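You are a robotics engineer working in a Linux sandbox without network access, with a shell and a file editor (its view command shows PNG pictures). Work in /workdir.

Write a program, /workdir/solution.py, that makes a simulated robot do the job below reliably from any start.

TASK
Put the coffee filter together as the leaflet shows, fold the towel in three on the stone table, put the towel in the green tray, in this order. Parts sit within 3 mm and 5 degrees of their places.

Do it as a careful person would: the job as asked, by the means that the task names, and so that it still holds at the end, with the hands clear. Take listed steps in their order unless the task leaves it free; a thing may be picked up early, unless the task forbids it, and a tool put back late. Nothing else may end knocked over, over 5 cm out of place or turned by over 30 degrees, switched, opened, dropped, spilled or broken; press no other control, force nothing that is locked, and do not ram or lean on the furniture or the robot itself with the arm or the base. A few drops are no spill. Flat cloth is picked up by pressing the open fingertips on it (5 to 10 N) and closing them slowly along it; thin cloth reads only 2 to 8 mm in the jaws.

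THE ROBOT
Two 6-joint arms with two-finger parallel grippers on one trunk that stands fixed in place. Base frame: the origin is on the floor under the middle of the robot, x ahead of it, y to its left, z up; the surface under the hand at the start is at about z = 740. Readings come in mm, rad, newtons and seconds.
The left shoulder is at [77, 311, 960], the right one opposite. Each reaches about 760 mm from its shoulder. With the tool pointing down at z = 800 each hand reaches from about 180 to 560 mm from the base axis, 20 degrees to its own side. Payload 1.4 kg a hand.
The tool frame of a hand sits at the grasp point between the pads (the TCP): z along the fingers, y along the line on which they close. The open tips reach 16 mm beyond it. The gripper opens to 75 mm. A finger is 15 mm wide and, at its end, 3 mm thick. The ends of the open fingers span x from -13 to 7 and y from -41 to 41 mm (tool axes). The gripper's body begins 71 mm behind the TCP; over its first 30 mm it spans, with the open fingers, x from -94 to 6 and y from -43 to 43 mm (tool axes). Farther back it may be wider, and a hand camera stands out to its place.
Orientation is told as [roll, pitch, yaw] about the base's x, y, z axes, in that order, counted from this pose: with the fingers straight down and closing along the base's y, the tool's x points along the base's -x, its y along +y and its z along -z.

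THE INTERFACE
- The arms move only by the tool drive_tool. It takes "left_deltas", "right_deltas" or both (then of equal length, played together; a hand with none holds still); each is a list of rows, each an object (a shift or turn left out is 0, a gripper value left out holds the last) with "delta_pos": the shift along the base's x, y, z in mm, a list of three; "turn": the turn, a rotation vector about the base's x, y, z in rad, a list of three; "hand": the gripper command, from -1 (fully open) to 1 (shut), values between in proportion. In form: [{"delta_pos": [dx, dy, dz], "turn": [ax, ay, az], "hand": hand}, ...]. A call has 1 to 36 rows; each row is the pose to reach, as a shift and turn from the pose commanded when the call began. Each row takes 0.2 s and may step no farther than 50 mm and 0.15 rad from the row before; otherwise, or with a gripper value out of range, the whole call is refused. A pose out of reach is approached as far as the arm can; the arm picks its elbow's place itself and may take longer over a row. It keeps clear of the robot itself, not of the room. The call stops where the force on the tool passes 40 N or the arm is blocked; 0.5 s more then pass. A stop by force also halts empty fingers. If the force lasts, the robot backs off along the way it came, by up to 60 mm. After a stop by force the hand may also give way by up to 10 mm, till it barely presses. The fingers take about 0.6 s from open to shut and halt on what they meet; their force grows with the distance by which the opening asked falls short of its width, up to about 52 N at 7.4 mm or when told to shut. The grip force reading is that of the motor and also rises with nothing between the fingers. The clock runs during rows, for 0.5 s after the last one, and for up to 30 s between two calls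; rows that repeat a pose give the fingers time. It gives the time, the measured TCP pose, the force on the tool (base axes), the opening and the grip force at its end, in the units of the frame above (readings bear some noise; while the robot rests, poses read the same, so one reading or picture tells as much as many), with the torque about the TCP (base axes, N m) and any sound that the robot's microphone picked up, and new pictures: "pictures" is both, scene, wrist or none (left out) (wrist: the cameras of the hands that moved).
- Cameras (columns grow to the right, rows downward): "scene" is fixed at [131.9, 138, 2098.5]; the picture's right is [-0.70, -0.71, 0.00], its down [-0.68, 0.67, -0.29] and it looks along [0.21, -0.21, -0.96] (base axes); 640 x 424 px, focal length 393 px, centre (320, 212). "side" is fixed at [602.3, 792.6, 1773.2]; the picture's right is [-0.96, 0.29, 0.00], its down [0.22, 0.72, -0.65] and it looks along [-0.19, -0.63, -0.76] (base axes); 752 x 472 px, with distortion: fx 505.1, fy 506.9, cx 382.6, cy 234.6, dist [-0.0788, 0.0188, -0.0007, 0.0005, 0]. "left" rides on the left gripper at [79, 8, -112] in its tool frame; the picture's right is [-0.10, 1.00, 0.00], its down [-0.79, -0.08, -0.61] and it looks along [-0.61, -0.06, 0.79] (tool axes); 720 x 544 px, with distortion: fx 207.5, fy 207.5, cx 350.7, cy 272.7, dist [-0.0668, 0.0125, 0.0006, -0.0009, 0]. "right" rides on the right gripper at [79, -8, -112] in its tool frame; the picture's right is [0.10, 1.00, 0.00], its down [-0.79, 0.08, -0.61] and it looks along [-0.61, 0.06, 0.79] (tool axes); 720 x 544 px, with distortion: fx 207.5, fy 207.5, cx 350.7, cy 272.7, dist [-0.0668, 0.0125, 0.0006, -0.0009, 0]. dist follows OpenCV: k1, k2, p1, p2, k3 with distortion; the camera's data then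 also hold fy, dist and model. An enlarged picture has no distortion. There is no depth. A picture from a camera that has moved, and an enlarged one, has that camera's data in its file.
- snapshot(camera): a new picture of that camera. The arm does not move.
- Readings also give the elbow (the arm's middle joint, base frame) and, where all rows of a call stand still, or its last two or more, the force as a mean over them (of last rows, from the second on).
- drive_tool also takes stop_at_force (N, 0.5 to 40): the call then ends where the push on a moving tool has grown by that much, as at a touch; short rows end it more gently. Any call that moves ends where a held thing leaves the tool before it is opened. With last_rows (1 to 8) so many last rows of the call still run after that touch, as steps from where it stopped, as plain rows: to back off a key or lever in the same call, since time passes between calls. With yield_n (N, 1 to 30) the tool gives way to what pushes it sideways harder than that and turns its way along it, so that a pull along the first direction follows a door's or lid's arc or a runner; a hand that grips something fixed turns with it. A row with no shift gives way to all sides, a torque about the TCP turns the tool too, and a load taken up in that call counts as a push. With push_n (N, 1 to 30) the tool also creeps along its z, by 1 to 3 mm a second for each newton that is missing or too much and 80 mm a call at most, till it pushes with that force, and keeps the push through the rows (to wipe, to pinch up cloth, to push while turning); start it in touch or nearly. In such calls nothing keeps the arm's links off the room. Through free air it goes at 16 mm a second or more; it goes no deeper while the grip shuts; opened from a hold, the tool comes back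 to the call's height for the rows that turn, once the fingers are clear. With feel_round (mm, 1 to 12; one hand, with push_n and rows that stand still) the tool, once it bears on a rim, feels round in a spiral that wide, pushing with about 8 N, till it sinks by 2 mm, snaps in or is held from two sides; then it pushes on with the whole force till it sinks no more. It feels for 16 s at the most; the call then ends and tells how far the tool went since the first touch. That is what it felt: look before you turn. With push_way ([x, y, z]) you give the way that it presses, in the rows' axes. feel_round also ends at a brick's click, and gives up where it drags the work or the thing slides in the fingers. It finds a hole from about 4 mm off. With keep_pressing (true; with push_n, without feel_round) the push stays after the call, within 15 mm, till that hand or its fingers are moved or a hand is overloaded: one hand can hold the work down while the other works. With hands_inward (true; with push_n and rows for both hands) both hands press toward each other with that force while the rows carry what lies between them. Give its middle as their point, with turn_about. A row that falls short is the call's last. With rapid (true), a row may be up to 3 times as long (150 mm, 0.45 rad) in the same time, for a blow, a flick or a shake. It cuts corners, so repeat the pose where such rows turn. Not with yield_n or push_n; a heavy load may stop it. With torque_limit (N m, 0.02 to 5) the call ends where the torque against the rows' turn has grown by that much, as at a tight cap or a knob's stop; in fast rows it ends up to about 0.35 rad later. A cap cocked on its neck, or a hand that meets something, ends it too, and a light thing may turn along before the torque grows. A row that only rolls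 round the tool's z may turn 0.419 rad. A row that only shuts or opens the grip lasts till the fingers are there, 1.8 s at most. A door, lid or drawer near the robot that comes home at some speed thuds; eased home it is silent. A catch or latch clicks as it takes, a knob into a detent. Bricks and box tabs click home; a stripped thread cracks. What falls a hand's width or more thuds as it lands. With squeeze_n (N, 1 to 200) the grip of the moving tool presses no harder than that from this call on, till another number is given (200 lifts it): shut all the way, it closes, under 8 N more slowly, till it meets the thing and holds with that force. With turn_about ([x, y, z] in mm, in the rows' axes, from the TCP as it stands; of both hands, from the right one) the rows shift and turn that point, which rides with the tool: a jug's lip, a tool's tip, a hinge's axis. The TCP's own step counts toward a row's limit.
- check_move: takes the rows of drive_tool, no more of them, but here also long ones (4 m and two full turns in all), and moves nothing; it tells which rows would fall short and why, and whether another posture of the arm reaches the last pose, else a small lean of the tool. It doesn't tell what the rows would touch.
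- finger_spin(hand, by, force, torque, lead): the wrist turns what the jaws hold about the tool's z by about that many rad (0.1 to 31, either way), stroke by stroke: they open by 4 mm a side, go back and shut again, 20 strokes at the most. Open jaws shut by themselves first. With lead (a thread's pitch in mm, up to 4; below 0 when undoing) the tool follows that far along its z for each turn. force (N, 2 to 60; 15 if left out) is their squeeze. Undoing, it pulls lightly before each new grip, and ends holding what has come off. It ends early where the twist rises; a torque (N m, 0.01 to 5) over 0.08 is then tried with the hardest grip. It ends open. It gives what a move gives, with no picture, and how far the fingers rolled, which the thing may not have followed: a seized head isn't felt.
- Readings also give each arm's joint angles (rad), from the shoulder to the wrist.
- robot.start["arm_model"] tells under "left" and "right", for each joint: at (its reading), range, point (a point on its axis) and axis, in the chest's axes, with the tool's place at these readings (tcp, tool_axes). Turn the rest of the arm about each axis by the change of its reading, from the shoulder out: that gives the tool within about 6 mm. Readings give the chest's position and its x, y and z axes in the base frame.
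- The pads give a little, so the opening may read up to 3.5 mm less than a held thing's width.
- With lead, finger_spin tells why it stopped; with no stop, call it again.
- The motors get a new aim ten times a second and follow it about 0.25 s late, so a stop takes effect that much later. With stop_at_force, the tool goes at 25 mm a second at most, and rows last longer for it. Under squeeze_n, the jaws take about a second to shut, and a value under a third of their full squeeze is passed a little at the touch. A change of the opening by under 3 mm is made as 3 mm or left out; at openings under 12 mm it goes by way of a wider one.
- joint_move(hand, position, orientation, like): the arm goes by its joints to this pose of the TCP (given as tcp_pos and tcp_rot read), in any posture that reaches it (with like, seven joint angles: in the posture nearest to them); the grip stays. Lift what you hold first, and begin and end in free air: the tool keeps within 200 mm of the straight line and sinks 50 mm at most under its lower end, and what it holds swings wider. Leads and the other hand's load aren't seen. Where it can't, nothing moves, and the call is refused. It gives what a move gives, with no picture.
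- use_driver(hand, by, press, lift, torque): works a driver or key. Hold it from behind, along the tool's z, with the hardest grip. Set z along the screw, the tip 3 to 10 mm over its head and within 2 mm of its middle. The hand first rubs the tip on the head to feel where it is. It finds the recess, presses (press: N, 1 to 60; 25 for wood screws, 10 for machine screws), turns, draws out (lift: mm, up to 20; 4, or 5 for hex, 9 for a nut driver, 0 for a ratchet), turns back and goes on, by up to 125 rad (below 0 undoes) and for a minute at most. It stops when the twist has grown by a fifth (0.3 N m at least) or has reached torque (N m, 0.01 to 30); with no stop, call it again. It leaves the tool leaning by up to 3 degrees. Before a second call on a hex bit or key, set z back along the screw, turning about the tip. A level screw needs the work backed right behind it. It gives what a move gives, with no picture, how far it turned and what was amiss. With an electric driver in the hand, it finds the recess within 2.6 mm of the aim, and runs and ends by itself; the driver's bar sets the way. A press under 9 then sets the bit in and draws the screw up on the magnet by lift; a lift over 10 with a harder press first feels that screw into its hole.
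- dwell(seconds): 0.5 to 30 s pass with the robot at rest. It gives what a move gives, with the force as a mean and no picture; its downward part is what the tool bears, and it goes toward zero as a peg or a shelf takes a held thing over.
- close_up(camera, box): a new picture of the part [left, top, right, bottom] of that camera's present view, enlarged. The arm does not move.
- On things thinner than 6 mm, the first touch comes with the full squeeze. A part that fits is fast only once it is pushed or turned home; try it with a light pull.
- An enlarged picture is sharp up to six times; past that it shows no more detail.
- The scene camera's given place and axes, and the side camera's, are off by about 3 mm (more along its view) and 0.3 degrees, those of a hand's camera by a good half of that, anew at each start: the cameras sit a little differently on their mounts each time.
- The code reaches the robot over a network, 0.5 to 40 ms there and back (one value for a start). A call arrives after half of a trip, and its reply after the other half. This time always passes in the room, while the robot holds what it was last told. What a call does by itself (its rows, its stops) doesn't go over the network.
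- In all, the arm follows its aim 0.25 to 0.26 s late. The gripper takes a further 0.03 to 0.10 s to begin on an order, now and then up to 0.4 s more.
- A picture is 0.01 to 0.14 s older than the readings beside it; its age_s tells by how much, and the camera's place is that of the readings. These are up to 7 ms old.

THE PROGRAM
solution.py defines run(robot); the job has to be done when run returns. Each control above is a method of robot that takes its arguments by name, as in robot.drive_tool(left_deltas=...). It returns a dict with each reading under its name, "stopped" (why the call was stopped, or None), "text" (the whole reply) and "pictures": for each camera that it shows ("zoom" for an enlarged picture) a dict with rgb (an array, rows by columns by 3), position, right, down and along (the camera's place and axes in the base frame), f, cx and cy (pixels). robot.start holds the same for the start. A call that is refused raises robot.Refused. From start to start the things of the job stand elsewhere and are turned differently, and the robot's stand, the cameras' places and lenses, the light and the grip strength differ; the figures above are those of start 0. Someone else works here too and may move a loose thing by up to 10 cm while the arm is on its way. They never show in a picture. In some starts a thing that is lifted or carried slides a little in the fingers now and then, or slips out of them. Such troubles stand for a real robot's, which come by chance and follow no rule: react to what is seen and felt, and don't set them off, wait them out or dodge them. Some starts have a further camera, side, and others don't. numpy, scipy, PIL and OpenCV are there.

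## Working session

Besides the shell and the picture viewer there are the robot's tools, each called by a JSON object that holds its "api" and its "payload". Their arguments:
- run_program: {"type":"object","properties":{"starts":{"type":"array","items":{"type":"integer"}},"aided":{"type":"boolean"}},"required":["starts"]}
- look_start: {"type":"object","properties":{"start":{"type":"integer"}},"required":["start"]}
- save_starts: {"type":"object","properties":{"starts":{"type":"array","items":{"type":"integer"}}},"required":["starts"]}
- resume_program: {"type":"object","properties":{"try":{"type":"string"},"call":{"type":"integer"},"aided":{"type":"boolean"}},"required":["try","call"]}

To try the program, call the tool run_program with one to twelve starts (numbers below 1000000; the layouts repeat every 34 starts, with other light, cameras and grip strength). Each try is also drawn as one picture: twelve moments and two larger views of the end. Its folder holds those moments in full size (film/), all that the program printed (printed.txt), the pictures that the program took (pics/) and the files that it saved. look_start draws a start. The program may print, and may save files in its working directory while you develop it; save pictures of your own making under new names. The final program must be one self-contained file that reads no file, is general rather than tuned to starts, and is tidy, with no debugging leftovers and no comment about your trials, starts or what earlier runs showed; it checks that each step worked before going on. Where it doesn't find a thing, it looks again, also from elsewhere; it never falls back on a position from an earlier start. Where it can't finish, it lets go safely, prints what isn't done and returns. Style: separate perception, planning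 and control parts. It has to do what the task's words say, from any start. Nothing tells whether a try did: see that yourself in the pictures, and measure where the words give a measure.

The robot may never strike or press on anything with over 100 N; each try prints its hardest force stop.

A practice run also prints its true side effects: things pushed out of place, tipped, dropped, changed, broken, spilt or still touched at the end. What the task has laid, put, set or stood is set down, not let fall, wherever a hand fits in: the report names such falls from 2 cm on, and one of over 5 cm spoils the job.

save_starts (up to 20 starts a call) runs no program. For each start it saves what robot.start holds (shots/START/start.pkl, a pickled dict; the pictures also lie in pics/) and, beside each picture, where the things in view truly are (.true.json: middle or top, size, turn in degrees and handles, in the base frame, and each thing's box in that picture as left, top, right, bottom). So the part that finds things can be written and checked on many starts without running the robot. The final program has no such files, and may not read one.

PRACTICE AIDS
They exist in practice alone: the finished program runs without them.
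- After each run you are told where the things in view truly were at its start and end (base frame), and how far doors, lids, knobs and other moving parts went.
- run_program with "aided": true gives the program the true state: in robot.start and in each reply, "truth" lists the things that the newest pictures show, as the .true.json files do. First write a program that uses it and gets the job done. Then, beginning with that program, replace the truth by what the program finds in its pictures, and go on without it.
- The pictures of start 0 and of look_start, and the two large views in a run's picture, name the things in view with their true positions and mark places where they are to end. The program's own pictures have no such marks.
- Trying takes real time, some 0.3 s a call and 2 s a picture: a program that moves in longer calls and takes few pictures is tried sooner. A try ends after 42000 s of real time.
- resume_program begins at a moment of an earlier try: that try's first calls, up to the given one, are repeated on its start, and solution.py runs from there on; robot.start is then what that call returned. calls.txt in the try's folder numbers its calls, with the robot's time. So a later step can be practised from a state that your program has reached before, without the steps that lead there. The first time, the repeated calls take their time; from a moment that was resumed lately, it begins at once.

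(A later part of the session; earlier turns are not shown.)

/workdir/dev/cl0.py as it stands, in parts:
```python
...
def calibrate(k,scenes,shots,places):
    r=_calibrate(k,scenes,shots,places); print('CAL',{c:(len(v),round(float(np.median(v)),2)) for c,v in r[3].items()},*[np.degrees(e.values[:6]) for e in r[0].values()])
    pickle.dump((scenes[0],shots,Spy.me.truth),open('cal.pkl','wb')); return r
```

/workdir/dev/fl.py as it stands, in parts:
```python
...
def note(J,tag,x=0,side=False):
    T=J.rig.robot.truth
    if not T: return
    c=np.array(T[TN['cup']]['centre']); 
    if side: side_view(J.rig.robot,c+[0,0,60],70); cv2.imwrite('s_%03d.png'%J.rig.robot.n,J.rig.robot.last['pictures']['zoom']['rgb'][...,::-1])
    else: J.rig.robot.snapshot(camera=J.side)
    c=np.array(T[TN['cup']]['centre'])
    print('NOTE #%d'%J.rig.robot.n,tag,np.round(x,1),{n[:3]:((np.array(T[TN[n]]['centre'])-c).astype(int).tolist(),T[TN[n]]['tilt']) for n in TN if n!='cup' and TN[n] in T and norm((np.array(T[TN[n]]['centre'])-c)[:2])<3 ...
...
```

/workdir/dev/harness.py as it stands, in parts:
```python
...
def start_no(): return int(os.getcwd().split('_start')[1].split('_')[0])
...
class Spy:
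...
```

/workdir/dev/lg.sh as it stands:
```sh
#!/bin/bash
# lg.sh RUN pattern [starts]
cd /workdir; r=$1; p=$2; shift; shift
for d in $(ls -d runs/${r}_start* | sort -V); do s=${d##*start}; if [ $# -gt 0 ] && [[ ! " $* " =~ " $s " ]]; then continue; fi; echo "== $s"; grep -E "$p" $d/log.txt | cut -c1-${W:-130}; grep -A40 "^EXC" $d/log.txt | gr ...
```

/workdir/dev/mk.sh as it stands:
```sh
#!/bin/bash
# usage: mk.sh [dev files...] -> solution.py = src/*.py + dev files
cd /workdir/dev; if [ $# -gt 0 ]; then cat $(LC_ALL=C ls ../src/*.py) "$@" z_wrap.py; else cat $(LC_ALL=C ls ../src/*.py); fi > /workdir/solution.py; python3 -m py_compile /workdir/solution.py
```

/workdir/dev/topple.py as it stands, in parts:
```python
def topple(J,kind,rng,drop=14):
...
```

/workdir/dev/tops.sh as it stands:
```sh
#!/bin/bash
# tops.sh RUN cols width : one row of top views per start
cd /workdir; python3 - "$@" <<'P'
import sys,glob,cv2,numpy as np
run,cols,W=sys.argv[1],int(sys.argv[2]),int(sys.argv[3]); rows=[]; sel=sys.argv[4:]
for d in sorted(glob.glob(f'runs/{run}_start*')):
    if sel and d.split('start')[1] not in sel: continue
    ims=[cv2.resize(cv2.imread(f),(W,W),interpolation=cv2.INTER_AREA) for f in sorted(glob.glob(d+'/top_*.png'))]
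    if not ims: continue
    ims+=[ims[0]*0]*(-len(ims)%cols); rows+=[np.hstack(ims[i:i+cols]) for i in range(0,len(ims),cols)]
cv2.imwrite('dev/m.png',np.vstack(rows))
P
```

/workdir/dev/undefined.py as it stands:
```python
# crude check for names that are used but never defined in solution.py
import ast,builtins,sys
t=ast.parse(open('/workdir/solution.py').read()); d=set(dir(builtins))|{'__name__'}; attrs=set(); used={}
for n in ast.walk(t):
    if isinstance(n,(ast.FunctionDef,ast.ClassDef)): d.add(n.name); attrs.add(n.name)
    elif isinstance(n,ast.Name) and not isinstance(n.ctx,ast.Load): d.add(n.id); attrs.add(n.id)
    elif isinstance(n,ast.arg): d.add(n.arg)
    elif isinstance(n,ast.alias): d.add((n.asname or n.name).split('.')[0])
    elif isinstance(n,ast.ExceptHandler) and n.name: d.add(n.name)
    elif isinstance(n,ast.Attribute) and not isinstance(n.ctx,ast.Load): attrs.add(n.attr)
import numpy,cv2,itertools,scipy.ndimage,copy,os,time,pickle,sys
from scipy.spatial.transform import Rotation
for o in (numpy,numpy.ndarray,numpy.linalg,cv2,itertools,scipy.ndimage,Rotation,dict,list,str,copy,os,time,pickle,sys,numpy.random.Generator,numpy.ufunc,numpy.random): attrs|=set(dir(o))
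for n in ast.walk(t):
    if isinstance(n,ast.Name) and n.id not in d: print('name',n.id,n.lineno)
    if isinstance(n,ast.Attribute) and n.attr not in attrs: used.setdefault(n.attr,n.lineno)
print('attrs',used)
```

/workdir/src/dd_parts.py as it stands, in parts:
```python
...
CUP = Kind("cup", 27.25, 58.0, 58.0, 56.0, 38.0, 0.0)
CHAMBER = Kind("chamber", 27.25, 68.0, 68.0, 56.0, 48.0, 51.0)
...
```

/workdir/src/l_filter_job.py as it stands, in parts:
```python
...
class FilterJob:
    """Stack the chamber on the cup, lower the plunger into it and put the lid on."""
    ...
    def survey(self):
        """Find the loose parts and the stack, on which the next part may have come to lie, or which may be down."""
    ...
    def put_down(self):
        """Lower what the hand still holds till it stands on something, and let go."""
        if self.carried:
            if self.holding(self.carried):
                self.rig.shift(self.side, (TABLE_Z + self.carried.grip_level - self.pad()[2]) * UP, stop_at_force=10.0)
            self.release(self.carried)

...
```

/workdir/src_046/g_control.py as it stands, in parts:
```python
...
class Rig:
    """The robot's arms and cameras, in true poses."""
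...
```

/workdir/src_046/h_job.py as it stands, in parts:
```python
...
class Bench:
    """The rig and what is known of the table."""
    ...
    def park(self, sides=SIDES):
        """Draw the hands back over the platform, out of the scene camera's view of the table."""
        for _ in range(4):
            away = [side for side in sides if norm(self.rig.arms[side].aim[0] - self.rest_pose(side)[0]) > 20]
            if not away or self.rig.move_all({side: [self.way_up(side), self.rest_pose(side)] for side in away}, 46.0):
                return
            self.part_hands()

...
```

```bash
cd /workdir/dev; cat > e32.py <<'EOF'
def run(robot):
    spy=Spy(robot); B=Bench(Rig(spy)); B.calibrate(); J=FilterJob(B); FD['J']=J; J.survey(); s=start_no(); rng=np.random.default_rng(s)
    for kind in ((CUP,CHAMBER) if s%3==2 else (CHAMBER,CUP)):
        try: r=topple(J,kind,rng)
        except Failure as e: print('NOTE fail',e); J.put_down(); r=None
        if r: break
    print('NOTE start t%d'%spy.t); J=FilterJob(B); FD['J']=J
    try: J.run()
    except Failure as e: print('FILTERFAIL',e)
    note(J,'END'); B.park(); print('DONE t%d'%spy.t)
EOF
./mk.sh harness.py cl0.py cl1.py fl.py topple.py e32.py; python3 undefined.py; cat harness.py
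```

```text
attrs {'ModuleType': 2818, 'co_name': 2935, 'dwell': 2953, 'snapshot': 2953, 'mid': 2853, 'f_code': 2935, 'drive_tool': 1730, 'format_exc': 2970, 'check_move': 1800}


# ---- development harness
import os, sys, time, pickle
np.set_printoptions(precision=1,suppress=True,linewidth=170)
def start_no(): return int(os.getcwd().split('_start')[1].split('_')[0])
def _register():
    import types
    m=types.ModuleType(__name__); m.__dict__.update(globals()); sys.modules[__name__]=m
class Spy:
    def __init__(s,robot):
        _register(); Spy.me=s
        s.r=robot; s.start=robot.start; s.Refused=robot.Refused; s.n=0; s.t0=time.time(); s.t=0
        s.truth={t['name']:t for t in robot.start.get('truth',[])}
        sys.stdout=open('log.txt','w',buffering=1)
    def __getattr__(s,name):
        if name.startswith('__'): raise AttributeError(name)
        def call(**kw):
            r=getattr(s.r,name)(**kw); s.n+=1; s.last=r; s.t=r.get('time_s',s.t)
            for t in r.get('truth',[]): s.truth[t['name']]=t
            notes=[l for l in r.get('text','').split('\n') if not l.startswith(('time_s','left_','right_','chest','left joints allow','right joints allow','taken','every row')) and 'of its own' not in l and l.strip()]
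            if name=='drive_tool':
                print('#%d t=%.0f/%.0f'%(s.n,s.t,time.time()-s.t0),*['%s[%d] %s F%s op %s'%(h[0],len(kw[h+'_deltas']),r[h+'_tcp_pos'],r[h+'_contact_force'],r[h+'_opening']) for h in SIDES if h+'_deltas' in kw],{k:v for k,v in kw.items() if 'deltas' not in k} or '',*[n[:220] for n in notes])
            elif notes and name!='dwell': print('#%d'%s.n,name,*[n[:220] for n in notes])
            return r
        return call
def checkpoint(obj,rig,name):
    spy=rig.robot; rig.stand({'left':[None]}); rig.robot=None
    pickle.dump((obj,spy.n,spy.truth),open('ck_%s.pkl'%name,'wb')); rig.robot=spy; print('CHECKPOINT',name,spy.n)
def restore(robot,run,name):
    _register()
    obj,n,truth=pickle.load(open('/workdir/runs/%s_start%d/ck_%s.pkl'%(run,start_no(),name),'rb'))
    spy=Spy(robot); spy.n=n; spy.truth=truth; obj.rig.robot=spy; return obj
def side_view(spy,P,rad):
    if not hasattr(Spy,'sv'): Spy.sv=View(spy.start['pictures']['side'] if 'side' in spy.start.get('pictures',{}) else spy.snapshot(camera='side')['pictures']['side'])
    v=Spy.sv; u=v.project(np.array(P,float)); h=v.size*np.clip(2*rad*v.focal[0]/norm(v.position-P)/v.size[1],1/6,.95)/2; u=np.clip(u,h,v.size-h)
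    spy.close_up(camera='side',box=[int(a) for a in np.r_[u-h,u+h]])
```

{"api": "run_program", "payload": {"starts": [122,124,126], "aided": true}}

```text
start 122: the program ran to its end; ended at 430 s after 392 calls; force stops 0; side effects: none; picture: runs/047_start122/film.png
truly, at the start (base frame, mm): plain filter cup middle [465.0, 303.0, 777.0], turned -28.0 degrees; pierced filter chamber middle [340.0, 330.0, 779.0], turned 102.0 degrees; filter plunger middle [297.0, 217.0, 773.0], turned 76.0 degrees; filter lid middle [392.0, 197.0, 761.0], turned -38.0 degrees; towel middle [502.0, -46.0, 761.0], its own corners [[542.0, -58.0, 741.0], [489.0, -134.0, 745.0], [522.0, -134.0, 763.0], [519.0, 75.0, 741.0]], 19% lying open; stone table top [595.0, -50.0, 740.0], turned -90.0 degrees; towel tray top [427.0, -311.0, 744.0], turned -94.0 degrees; coffee filter board middle [403.0, 258.0, 744.0], turned -83.0 degrees; green tray middle [427.0, -311.0, 751.0], turned -94.0 degrees
truly, at the end (base frame, mm): plain filter cup middle [445.0, 285.0, 777.0], turned 19.0 degrees; pierced filter chamber middle [444.0, 285.0, 833.0], turned 91.0 degrees; filter plunger middle [443.0, 284.0, 831.0], turned 105.0 degrees; filter lid middle [445.0, 285.0, 873.0], turned -26.0 degrees; towel middle [502.0, -46.0, 761.0], its own corners [[542.0, -58.0, 741.0], [489.0, -134.0, 745.0], [522.0, -134.0, 763.0], [519.0, 75.0, 741.0]], 19% lying open; stone table top [595.0, -50.0, 740.0], turned -90.0 degrees; towel tray top [427.0, -311.0, 744.0], turned -94.0 degrees; coffee filter board middle [403.0, 258.0, 744.0], turned -83.0 degrees; green tray middle [427.0, -311.0, 751.0], turned -94.0 degrees

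start 124: the program ran to its end; ended at 993 s after 888 calls; force stops 0; side effects: none; picture: runs/047_start124/film.png
truly, at the start (base frame, mm): plain filter cup middle [549.0, 227.0, 777.0], turned -105.0 degrees; pierced filter chamber middle [441.0, 234.0, 782.0], turned 107.0 degrees; filter plunger middle [300.0, 336.0, 771.0], turned 175.0 degrees; filter lid middle [278.0, 183.0, 758.0], turned -88.0 degrees; towel middle [459.0, -85.0, 767.0], its own corners [[502.0, -104.0, 741.0], [451.0, -160.0, 741.0], [502.0, -169.0, 756.0], [407.0, -60.0, 799.0]], 15% lying open; stone table top [595.0, -50.0, 740.0], turned -90.0 degrees; towel tray top [420.0, -320.0, 744.0], turned -72.0 degrees; green tray middle [420.0, -320.0, 751.0], turned -72.0 degrees; coffee filter board middle [430.0, 260.0, 744.0], turned -90.0 degrees
truly, at the end (base frame, mm): plain filter cup middle [482.0, 282.0, 777.0], turned -99.0 degrees; pierced filter chamber middle [481.0, 282.0, 833.0], turned -135.0 degrees; filter plunger middle [480.0, 282.0, 831.0], turned 131.0 degrees; filter lid middle [279.0, 160.0, 754.0], turned -115.0 degrees; towel middle [459.0, -85.0, 767.0], its own corners [[502.0, -104.0, 741.0], [451.0, -160.0, 741.0], [502.0, -169.0, 756.0], [407.0, -60.0, 799.0]], 15% lying open; stone table top [595.0, -50.0, 740.0], turned -90.0 degrees; towel tray top [420.0, -320.0, 744.0], turned -72.0 degrees; green tray middle [420.0, -320.0, 751.0], turned -72.0 degrees; coffee filter board middle [430.0, 261.0, 744.0], turned -90.0 degrees

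start 126: the program ran to its end; ended at 345 s after 332 calls; force stops 0; side effects: none; picture: runs/047_start126/film.png
truly, at the start (base frame, mm): plain filter cup middle [516.0, 311.0, 777.0], turned 38.0 degrees; pierced filter chamber middle [267.0, 263.0, 782.0], turned -90.0 degrees; filter plunger middle [360.0, 230.0, 771.0], turned -90.0 degrees; filter lid middle [406.0, 310.0, 761.0], turned 94.0 degrees; towel middle [425.0, -60.0, 767.0], its own corners [[469.0, -68.0, 741.0], [435.0, -156.0, 741.0], [451.0, -133.0, 765.0], [351.0, 12.0, 741.0]], 17% lying open; stone table top [545.0, -50.0, 740.0], turned -90.0 degrees; towel tray top [377.0, -311.0, 744.0], turned -83.0 degrees; coffee filter board middle [371.0, 308.0, 744.0], turned -86.0 degrees; green tray middle [377.0, -311.0, 751.0], turned -83.0 degrees
truly, at the end (base frame, mm): plain filter cup middle [470.0, 341.0, 777.0], turned 46.0 degrees; pierced filter chamber middle [470.0, 341.0, 833.0], turned 84.0 degrees; filter plunger middle [469.0, 341.0, 831.0], turned -71.0 degrees; filter lid middle [471.0, 341.0, 873.0], turned 74.0 degrees; towel middle [425.0, -60.0, 767.0], its own corners [[469.0, -68.0, 741.0], [435.0, -156.0, 741.0], [451.0, -133.0, 765.0], [351.0, 12.0, 741.0]], 17% lying open; stone table top [545.0, -50.0, 740.0], turned -90.0 degrees; towel tray top [377.0, -311.0, 744.0], turned -83.0 degrees; coffee filter board middle [371.0, 308.0, 744.0], turned -86.0 degrees; green tray middle [377.0, -311.0, 751.0], turned -83.0 degrees
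```

```bash
cd /workdir/dev; W=170 ./lg.sh 047 'STEP|NOTE|LYING|RIGHT|FILTERFAIL|DONE|EXC' | grep -v "in_place\|knob" | cut -c1-200; ./tops.sh 047 4 330
```

```text
== 122
STEP survey []  built 0 ['cup', 'chamber', 'plunger', 'lid']
NOTE toppled cup axis [0.7 0.7 0.2] {'name': 'plain filter cup', 'centre': [362.0, 130.0, 768.0], 'size': [56.0, 56.0, 58.0], 'yaw': -42.0, 'tilt': 90, 'foot_top_z': [738
NOTE start t110
LYING #137 cup 5 seen 0.62 at [357.6 127.9 768. ] axis [0.7 0.7 0. ] err [2.1 3.8 0. ] 90
LYING #137 chamber 5 seen 0.59 at [359.6 129.9 768. ] axis [0.7 0.7 0. ] err [  26.1 -194.2  -11. ] 17
STEP survey []  built 0 ['cup', 'chamber', 'plunger', 'lid']
RIGHT take [ 0.  -0.5 -2.3] op 54.8
RIGHT give [ 0.  -0.5 -1.9] op 0.0 None
RIGHT then 90
STEP stand_up ['cup'] False built 0 ['cup', 'chamber', 'plunger', 'lid']
LYING #209 cup 5 seen 0.63 at [373.6 133.9 768. ] axis [0.7 0.7 0. ] err [7.1 6.8 0. ] 90
LYING #209 chamber 5 seen 0.61 at [371.6 131.9 768. ] axis [0.7 0.7 0. ] err [  38.1 -192.2  -11. ] 17
STEP survey []  built 0 ['cup', 'chamber', 'plunger', 'lid']
RIGHT take [ 0.  -0.4 -2.4] op 54.4
RIGHT give [ 0.   0.8 -1.4] op 54.4 None
RIGHT then 0
STEP stand_up ['cup'] False built 0 ['cup', 'chamber', 'plunger', 'lid']
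STEP survey []  built 0 ['cup', 'chamber', 'plunger', 'lid']
NOTE #293 slip_on [ 2.8 -0.1  2.1] {'cha': ([3, 0, 61], 7)} cup [445. 285. 777.] 0
STEP leave ['chamber'] True built 2 ['plunger', 'lid']
STEP add ['chamber'] True built 2 ['plunger', 'lid']
NOTE #337 lower_into [-1.5 -0.7  3.7] {'cha': ([0, 0, 56], 0), 'plu': ([0, 0, 57], 2)} cup [444. 285. 777.] 0
STEP leave ['plunger'] True built 3 ['lid']
STEP add ['plunger'] True built 3 ['lid']
NOTE #385 slip_on [3.3 0.6 2.3] {'cha': ([0, -1, 56], 1), 'plu': ([-1, -1, 54], 1), 'lid': ([2, -1, 98], 5)} cup [445. 285. 777.] 1
STEP leave ['lid'] True built 4 []
STEP add ['lid'] True built 4 []
NOTE #391 END 0 {'cha': ([-1, 0, 56], 0), 'plu': ([-2, -1, 54], 0), 'lid': ([0, 0, 96], 0)} cup [445. 285. 777.] 0
DONE t430
== 124
STEP survey []  built 0 ['cup', 'chamber', 'plunger', 'lid']
NOTE toppled chamber axis [-0.   0.9  0.4] {'name': 'pierced filter chamber', 'centre': [560.0, 161.0, 768.0], 'size': [56.0, 55.0, 68.0], 'yaw': -180.0, 'tilt': 90, 'foo
NOTE start t93
LYING #114 cup 3 seen 0.82 at [553.7 152.3 768. ] axis [0. 1. 0.] err [ 10.5 -67.2  -9. ] 0
LYING #114 chamber 3 seen 0.82 at [553.7 152.3 768. ] axis [-0.  1.  0.] err [-0.5 -1.2  0. ] 90
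STEP survey []  built 0 ['cup', 'chamber', 'plunger', 'lid']
RIGHT take [ 0.  -0.3 -1.5] op 53.7
RIGHT give [ 0.   0.9 -1.5] op 53.7 None
RIGHT then 0
STEP stand_up ['chamber'] False built 0 ['cup', 'chamber', 'plunger', 'lid']
STEP survey []  built 0 ['cup', 'chamber', 'plunger', 'lid']
STEP relocate ['cup'] True built 0 ['cup', 'chamber', 'plunger', 'lid']
STEP add ['chamber'] False built 1 ['plunger', 'lid']
STEP survey []  built 0 ['cup', 'chamber', 'plunger', 'lid']
NOTE #285 slip_on [ 4.9 -0.9 -0.1] {'cha': ([-1, 0, 58], 1)} cup [482. 282. 777.] 0
STEP leave ['chamber'] True built 2 ['plunger', 'lid']
STEP add ['chamber'] True built 2 ['plunger', 'lid']
NOTE #322 lower_into [-1.  -0.3  5.4] {'cha': ([-1, 0, 56], 0), 'plu': ([-2, 0, 58], 2)} cup [482. 282. 777.] 0
STEP leave ['plunger'] True built 3 ['lid']
STEP add ['plunger'] True built 3 ['lid']
STEP add ['lid'] False built 3 []
STEP survey []  built 3 ['lid']
STEP add ['lid'] False built 3 ['lid']
STEP survey []  built 3 ['lid']
STEP add ['lid'] False built 3 ['lid']
STEP survey []  built 3 ['lid']
STEP add ['lid'] False built 3 ['lid']
STEP survey []  built 3 ['lid']
STEP add ['lid'] False built 3 ['lid']
STEP survey []  built 3 ['lid']
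STEP add ['lid'] False built 3 ['lid']
STEP survey []  built 3 ['lid']
STEP add ['lid'] False built 3 ['lid']
STEP survey []  built 3 ['lid']
STEP add ['lid'] False built 3 ['lid']
STEP survey []  built 3 ['lid']
STEP add ['lid'] False built 3 ['lid']
STEP survey []  built 3 ['lid']
STEP add ['lid'] False built 3 ['lid']
STEP survey []  built 3 ['lid']
STEP add ['lid'] False built 3 ['lid']
STEP survey []  built 3 ['lid']
STEP add ['lid'] False built 3 ['lid']
STEP survey []  built 3 ['lid']
STEP add ['lid'] False built 3 ['lid']
FILTERFAIL the lid does not go into its place
NOTE #887 END 0 {'cha': ([-1, 0, 56], 0), 'plu': ([-2, 0, 54], 0)} cup [482. 282. 777.] 0
DONE t993
== 126
STEP survey []  built 0 ['cup', 'chamber', 'plunger', 'lid']
NOTE toppled chamber axis [-0.4  0.9  0.3] {'name': 'pierced filter chamber', 'centre': [298.0, 316.0, 776.0], 'size': [56.0, 55.0, 68.0], 'yaw': -154.0, 'tilt': 90, 'foo
NOTE start t91
LYING #132 cup 5 seen 0.75 at [298.8 316.5 776. ] axis [-0.4  0.9  0. ] err [-217.     5.9   -1. ] 0
LYING #132 chamber 5 seen 0.79 at [296.8 320.5 776. ] axis [-0.4  0.9  0. ] err [-1.   4.9  0. ] 90
STEP survey []  built 0 ['cup', 'chamber', 'plunger', 'lid']
RIGHT take [ 0.1 -0.9 -1.2] op 54.7
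RIGHT give [ 0.   0.7 -1.4] op 54.7 None
RIGHT then 0
STEP stand_up ['chamber'] False built 0 ['cup', 'chamber', 'plunger', 'lid']
STEP survey []  built 0 ['cup', 'chamber', 'plunger', 'lid']
STEP relocate ['cup'] True built 0 ['cup', 'chamber', 'plunger', 'lid']
NOTE #237 slip_on [2.1 0.7 1.7] {'cha': ([5, -1, 60], 7)} cup [469. 343. 777.] 0
STEP leave ['chamber'] True built 2 ['plunger', 'lid']
STEP add ['chamber'] True built 2 ['plunger', 'lid']
NOTE #281 lower_into [-1.1 -0.9  5.6] {'cha': ([-1, 0, 56], 0), 'plu': ([-2, 0, 59], 3)} cup [469. 343. 777.] 0
STEP leave ['plunger'] True built 3 ['lid']
STEP add ['plunger'] True built 3 ['lid']
NOTE #325 slip_on [3.9 1.2 2.6] {'cha': ([2, 0, 56], 1), 'plu': ([0, 0, 54], 1), 'lid': ([4, 0, 98], 5)} cup [471. 341. 777.] 1
STEP leave ['lid'] True built 4 []
STEP add ['lid'] True built 4 []
NOTE #331 END 0 {'cha': ([0, 0, 56], 0), 'plu': ([-1, 0, 54], 0), 'lid': ([1, 0, 96], 0)} cup [470. 341. 777.] 0
DONE t344
```

View /workdir/dev/m.png

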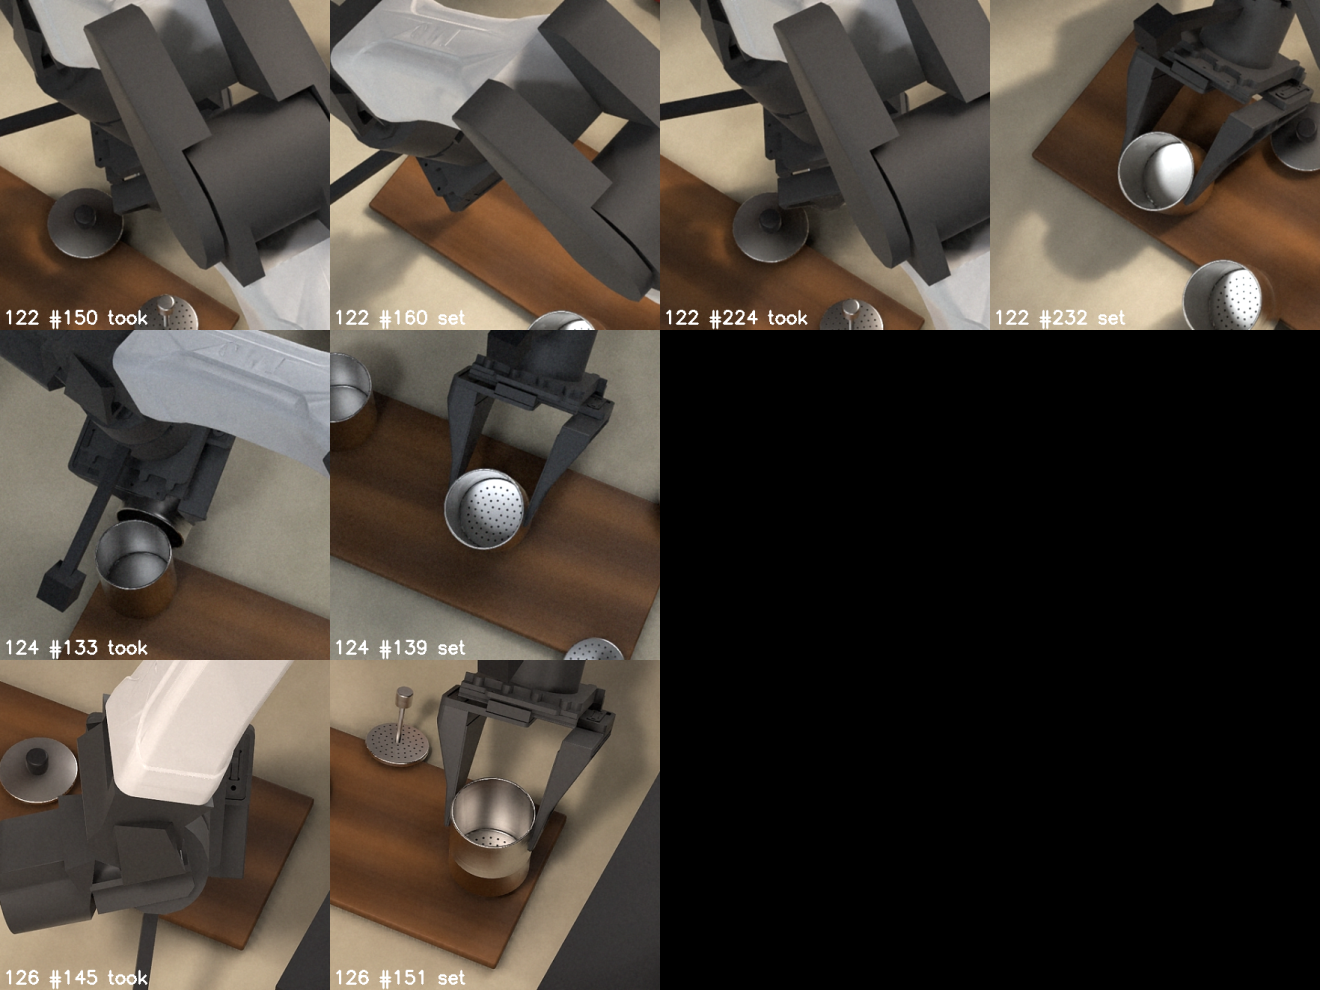

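```bash
cd /workdir/runs/047_start124; awk '/^#32[3-9] /{f=1} f' log.txt | head -110 | cut -c1-190
```

```text
#323 t=343/409 l[2] [478.9, 282.6, 862.0] F[-0.6, -0.3, -2.2] op 20.0 
#324 t=344/410 l[5] [477.9, 281.5, 909.0] F[0.4, 0.2, -1.1] op 20.0 
TRACK #326 chamber seen 0.96 moved [ 0.  -0.6  0.5] tilt 0.9/0 err [ 0.1  0.1 -2.9]
#327 t=346/413 l[1] [467.5, 280.7, 927.8] F[0.2, -0.1, -1.9] op 74.8 
STEP knob True
STEP in_place ['plunger'] True built 2 ['lid']
STEP leave ['plunger'] True built 3 ['lid']
STEP add ['plunger'] True built 3 ['lid']
#331 t=351/417 l[13] [276.6, 176.4, 805.4] F[-0.5, -0.6, 1.5] op 37.8 
TRACK #333 lid seen 0.93 moved [ 1.7 -0.1 -0.7] tilt 13.3/14 err [2.  2.9 0.3]
#334 t=353/419 l[1] [283.0, 175.2, 801.9] F[-1.1, 0.1, 1.9] op 37.8 
#336 t=355/421 l[3] [281.3, 182.5, 776.1] F[-1.1, -0.4, 1.7] op 37.8 {'stop_at_force': 12.0}
#338 t=357/423 l[1] [281.0, 179.9, 775.5] F[0.1, -0.3, 1.2] op 37.8 
#340 t=360/430 l[1] [281.5, 177.9, 776.1] F[-0.6, 0.8, 5.6] op 14.9 {'squeeze_n': 20.0}
#341 t=361/432 l[2] [282.1, 178.5, 776.1] F[-2.2, 1.5, 2.7] op 14.6 {'squeeze_n': 45.0}
#342 t=362/434 l[3] [280.7, 173.3, 797.3] F[0.0, -0.5, -2.4] op 14.6 
TRACK #344 lid seen 0.77 moved [ 0.9 -0.7 -0.7] tilt 12.2/13 err [ 1.9  1.9 -0.5]
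FIRM lid 0.0 seen 0.77
#345 t=365/438 l[16] [294.9, 180.0, 921.9] F[-1.7, 2.1, -0.8] op 0.0  heard: thud stopped in row 6 (left hand): the held thing left the tool; the commanded pose is now the measured one
#346 t=369/442 l[14] [473.1, 283.6, 922.9] F[-3.2, 0.5, -1.0] op 0.0 
#348 t=370/444 l[1] [477.3, 279.5, 925.0] F[-5.4, 0.5, -0.2] op 0.0 
#350 t=373/446 l[2] [477.2, 278.7, 925.1] F[-0.2, 0.3, 0.7] op 38.1 
#351 t=374/447 l[3] [478.6, 278.9, 956.9] F[-0.5, 0.4, -1.9] op 38.1 
STEP add ['lid'] False built 3 []
#352 t=376/449 l[9] [181.3, 342.9, 1030.8] F[-0.6, -0.6, 1.3] op 38.1 
#355 t=379/451 l[6] [272.2, 151.3, 928.6] F[-1.5, 1.2, -1.7] op 75.1 
#358 t=383/455 l[8] [264.6, 145.6, 929.3] F[-2.6, 2.4, -1.5] op 75.1 
#361 t=387/459 l[15] [285.0, 156.5, 928.4] F[-2.4, 1.5, -1.4] op 75.1 
#364 t=390/462 l[6] [448.6, 353.7, 929.2] F[-3.3, -0.2, 0.1] op 75.1 
TRACK #366 chamber seen 0.77 moved [-2.6  2.5 -0.8] tilt 0.9/0 err [-0.1  1.3 -2.8]
TRACK #366 lid seen 0.77 moved [-2.5  2.9 -1.7] tilt 0.9/142 err [202.5 123.3 115.3]
#367 t=395/467 l[14] [197.6, 436.0, 928.3] F[-1.4, -1.9, -1.2] op 75.1 
#370 t=398/470 l[7] [204.4, 427.2, 928.4] F[-2.0, -0.6, -0.9] op 75.1 
STEP lidknob 0.00
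#374 t=403/475 l[15] [466.0, 282.8, 928.3] F[-2.9, -0.2, -1.1] op 75.1 
STEP lidknob -0.21
#377 t=406/479 l[8] [466.1, 273.1, 928.2] F[-3.2, 0.6, -1.3] op 75.1 
STEP lidknob -0.52
STEP in_place ['lid'] False built 3 []
STEP survey []  built 3 ['lid']
#381 t=410/483 l[9] [477.3, 282.1, 915.8] F[-1.2, -0.2, 0.7] op 38.1 
TRACK #383 lid seen 1.00 moved [-0.3  0.4 -0.4] tilt 1.1/142 err [202.2 123.6 114.9]
#384 t=411/485 l[1] [479.3, 282.9, 912.3] F[-4.4, -0.1, -1.2] op 38.1 
#386 t=413/487 l[1] [477.0, 284.3, 913.6] F[4.5, 0.0, 0.9] op 38.1 
#388 t=415/488 l[1] [478.1, 283.1, 914.2] F[1.3, -0.6, -0.5] op 38.1 
#390 t=418/491 l[3] [476.4, 281.2, 884.4] F[-0.8, 0.4, 1.3] op 38.1 {'stop_at_force': 12.0}
#392 t=420/493 l[1] [482.4, 282.7, 889.4] F[1.5, -0.5, 0.3] op 38.1 
#394 t=421/494 l[1] [476.5, 284.2, 887.0] F[3.5, 0.6, -0.5] op 38.1 
#396 t=423/496 l[1] [476.8, 282.2, 888.1] F[4.9, 0.3, -0.3] op 38.1 
#397 t=426/498 l[1] [476.3, 281.6, 888.0] F[0.5, 0.3, -1.0] op 0.0 {'squeeze_n': 20.0}
#398 t=426/499 l[2] [476.4, 281.6, 888.1] F[0.1, -1.0, -0.5] op 0.0 {'squeeze_n': 45.0}
#399 t=428/500 l[2] [473.8, 281.1, 906.5] F[0.0, -0.2, -1.6] op 0.0 
#400 t=429/501 l[2] [471.9, 281.1, 907.9] F[4.5, -0.7, 0.2] op 38.1 
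#401 t=430/502 l[3] [473.9, 281.7, 937.9] F[-1.2, 1.1, -1.6] op 38.1 
STEP add ['lid'] False built 3 ['lid']
#402 t=432/504 l[8] [181.6, 342.7, 1030.9] F[0.3, -0.8, -0.5] op 38.1 
#405 t=435/507 l[6] [269.6, 154.4, 931.3] F[-1.0, 1.1, -1.5] op 75.1 
#408 t=438/511 l[8] [267.9, 142.9, 931.2] F[-2.4, 2.0, -1.2] op 75.1 
#411 t=443/516 l[15] [286.2, 157.5, 929.5] F[-2.4, 1.2, -0.5] op 75.1 
#414 t=446/519 l[6] [414.0, 387.6, 933.3] F[-2.5, -0.7, -1.4] op 75.1 
TRACK #416 chamber seen 1.00 moved [-3.   3.1 -1. ] tilt 0.6/0 err [-0.3  2.  -3. ]
TRACK #416 lid seen 1.00 moved [-2.8  3.5 -2. ] tilt 0.6/142 err [202.1 123.9 115. ]
#417 t=450/524 l[14] [193.7, 437.5, 930.1] F[1.9, 1.2, 0.6] op 75.1 
#420 t=454/528 l[7] [206.8, 430.0, 930.2] F[-2.3, -0.6, -1.1] op 75.1 
STEP lidknob 0.00
#424 t=458/534 l[15] [464.9, 283.6, 930.5] F[-3.9, 0.1, -1.3] op 75.1 
STEP lidknob -0.28
#427 t=462/537 l[8] [467.3, 272.9, 932.2] F[-4.2, 1.5, -1.8] op 75.1 
STEP lidknob -0.52
STEP in_place ['lid'] False built 3 []
STEP survey []  built 3 ['lid']
#431 t=465/541 l[9] [477.8, 285.4, 913.8] F[-0.8, 0.5, 0.7] op 38.1 
TRACK #433 lid seen 1.00 moved [ 0.1 -0.3  0.2] tilt 1.1/142 err [202.2 123.6 115.1]
#434 t=467/544 l[1] [478.3, 282.0, 913.5] F[3.9, 0.5, -0.1] op 38.1 
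#436 t=470/547 l[3] [477.3, 283.5, 887.2] F[-0.1, 0.0, 0.6] op 38.1 {'stop_at_force': 12.0}
#438 t=473/550 l[1] [477.4, 282.3, 884.8] F[1.1, -0.5, 0.8] op 0.0 {'squeeze_n': 20.0}
#439 t=474/551 l[2] [477.4, 282.8, 884.8] F[2.8, -1.1, 1.0] op 0.0 {'squeeze_n': 45.0}
#440 t=475/552 l[2] [477.9, 282.6, 909.3] F[-0.3, 0.1, -1.4] op 0.0 
#441 t=476/553 l[2] [476.2, 283.5, 910.0] F[4.6, -0.6, 0.4] op 38.1 
#442 t=478/554 l[3] [477.5, 282.9, 938.8] F[1.3, -0.3, -2.7] op 38.1 
STEP add ['lid'] False built 3 ['lid']
#443 t=480/556 l[8] [178.5, 339.2, 1033.0] F[-0.4, -0.9, -0.9] op 38.1 
#446 t=483/560 l[6] [276.9, 154.5, 927.9] F[-1.3, 0.2, -0.5] op 75.1 
#449 t=486/564 l[8] [266.1, 143.8, 932.7] F[-1.9, 2.1, -1.9] op 75.1 
TRACK #451 lid seen 0.27 moved [-1.3 -2.5  1.7] tilt 38.3/142 err [ 5.4 -2.7  5.6]
#452 t=491/569 l[15] [286.2, 157.6, 930.8] F[-0.8, -1.3, -0.9] op 75.1 
#455 t=494/573 l[6] [418.0, 386.9, 930.0] F[-3.6, -0.5, -1.4] op 75.1 
TRACK #457 chamber seen 1.00 moved [-3.2  3.6 -0.9] tilt 0.7/0 err [-0.6  2.5 -2.9]
TRACK #457 lid seen 1.00 moved [-3.1  4.  -1.9] tilt 0.7/142 err [201.9 124.4 115.1]
#458 t=498/578 l[14] [193.0, 430.3, 930.1] F[-1.8, -1.2, -1.7] op 75.1 
#461 t=501/582 l[7] [204.0, 428.7, 931.0] F[-2.3, -0.6, -0.1] op 75.1 
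STEP lidknob 0.00
#465 t=506/588 l[14] [465.8, 282.7, 931.5] F[-2.8, 0.0, -0.9] op 75.1 
STEP lidknob -0.34
#468 t=509/592 l[8] [469.3, 273.2, 930.9] F[-3.9, 1.1, -0.7] op 75.1 
STEP lidknob -0.48
STEP in_place ['lid'] False built 3 []
STEP survey []  built 3 ['lid']
#472 t=513/596 l[9] [476.8, 284.2, 914.7] F[-0.7, 0.0, 1.5] op 38.1 
TRACK #474 lid seen 1.00 moved [ 0.3 -0.8 -0.1] tilt 1.1/142 err [202.2 123.6 114.9]
#475 t=516/600 l[3] [475.6, 282.7, 886.3] F[0.4, -0.1, 1.1] op 38.1 {'stop_at_force': 12.0}
#477 t=517/601 l[1] [479.6, 283.2, 886.9] F[-4.2, 0.5, -0.3] op 38.1 
#479 t=519/603 l[1] [479.1, 283.3, 887.0] F[3.0, 0.0, -0.5] op 38.1 
#481 t=521/605 l[1] [477.3, 282.4, 886.1] F[4.3, -0.5, 0.4] op 38.1 
#482 t=523/607 l[1] [475.2, 282.3, 886.1] F[0.1, -0.5, -1.4] op 0.0 {'squeeze_n': 20.0}
#483 t=524/608 l[2] [475.3, 282.3, 886.2] F[0.0, 0.0, -1.0] op 0.0 {'squeeze_n': 45.0}
#484 t=525/609 l[2] [474.2, 282.2, 906.6] F[0.2, 0.4, -1.9] op 0.0 
#485 t=527/611 l[2] [472.6, 282.4, 908.3] F[-0.9, 0.3, -1.6] op 38.1 
#486 t=528/612 l[3] [474.0, 282.2, 936.5] F[-0.6, 0.7, -1.2] op 38.1 
STEP add ['lid'] False built 3 ['lid']
```

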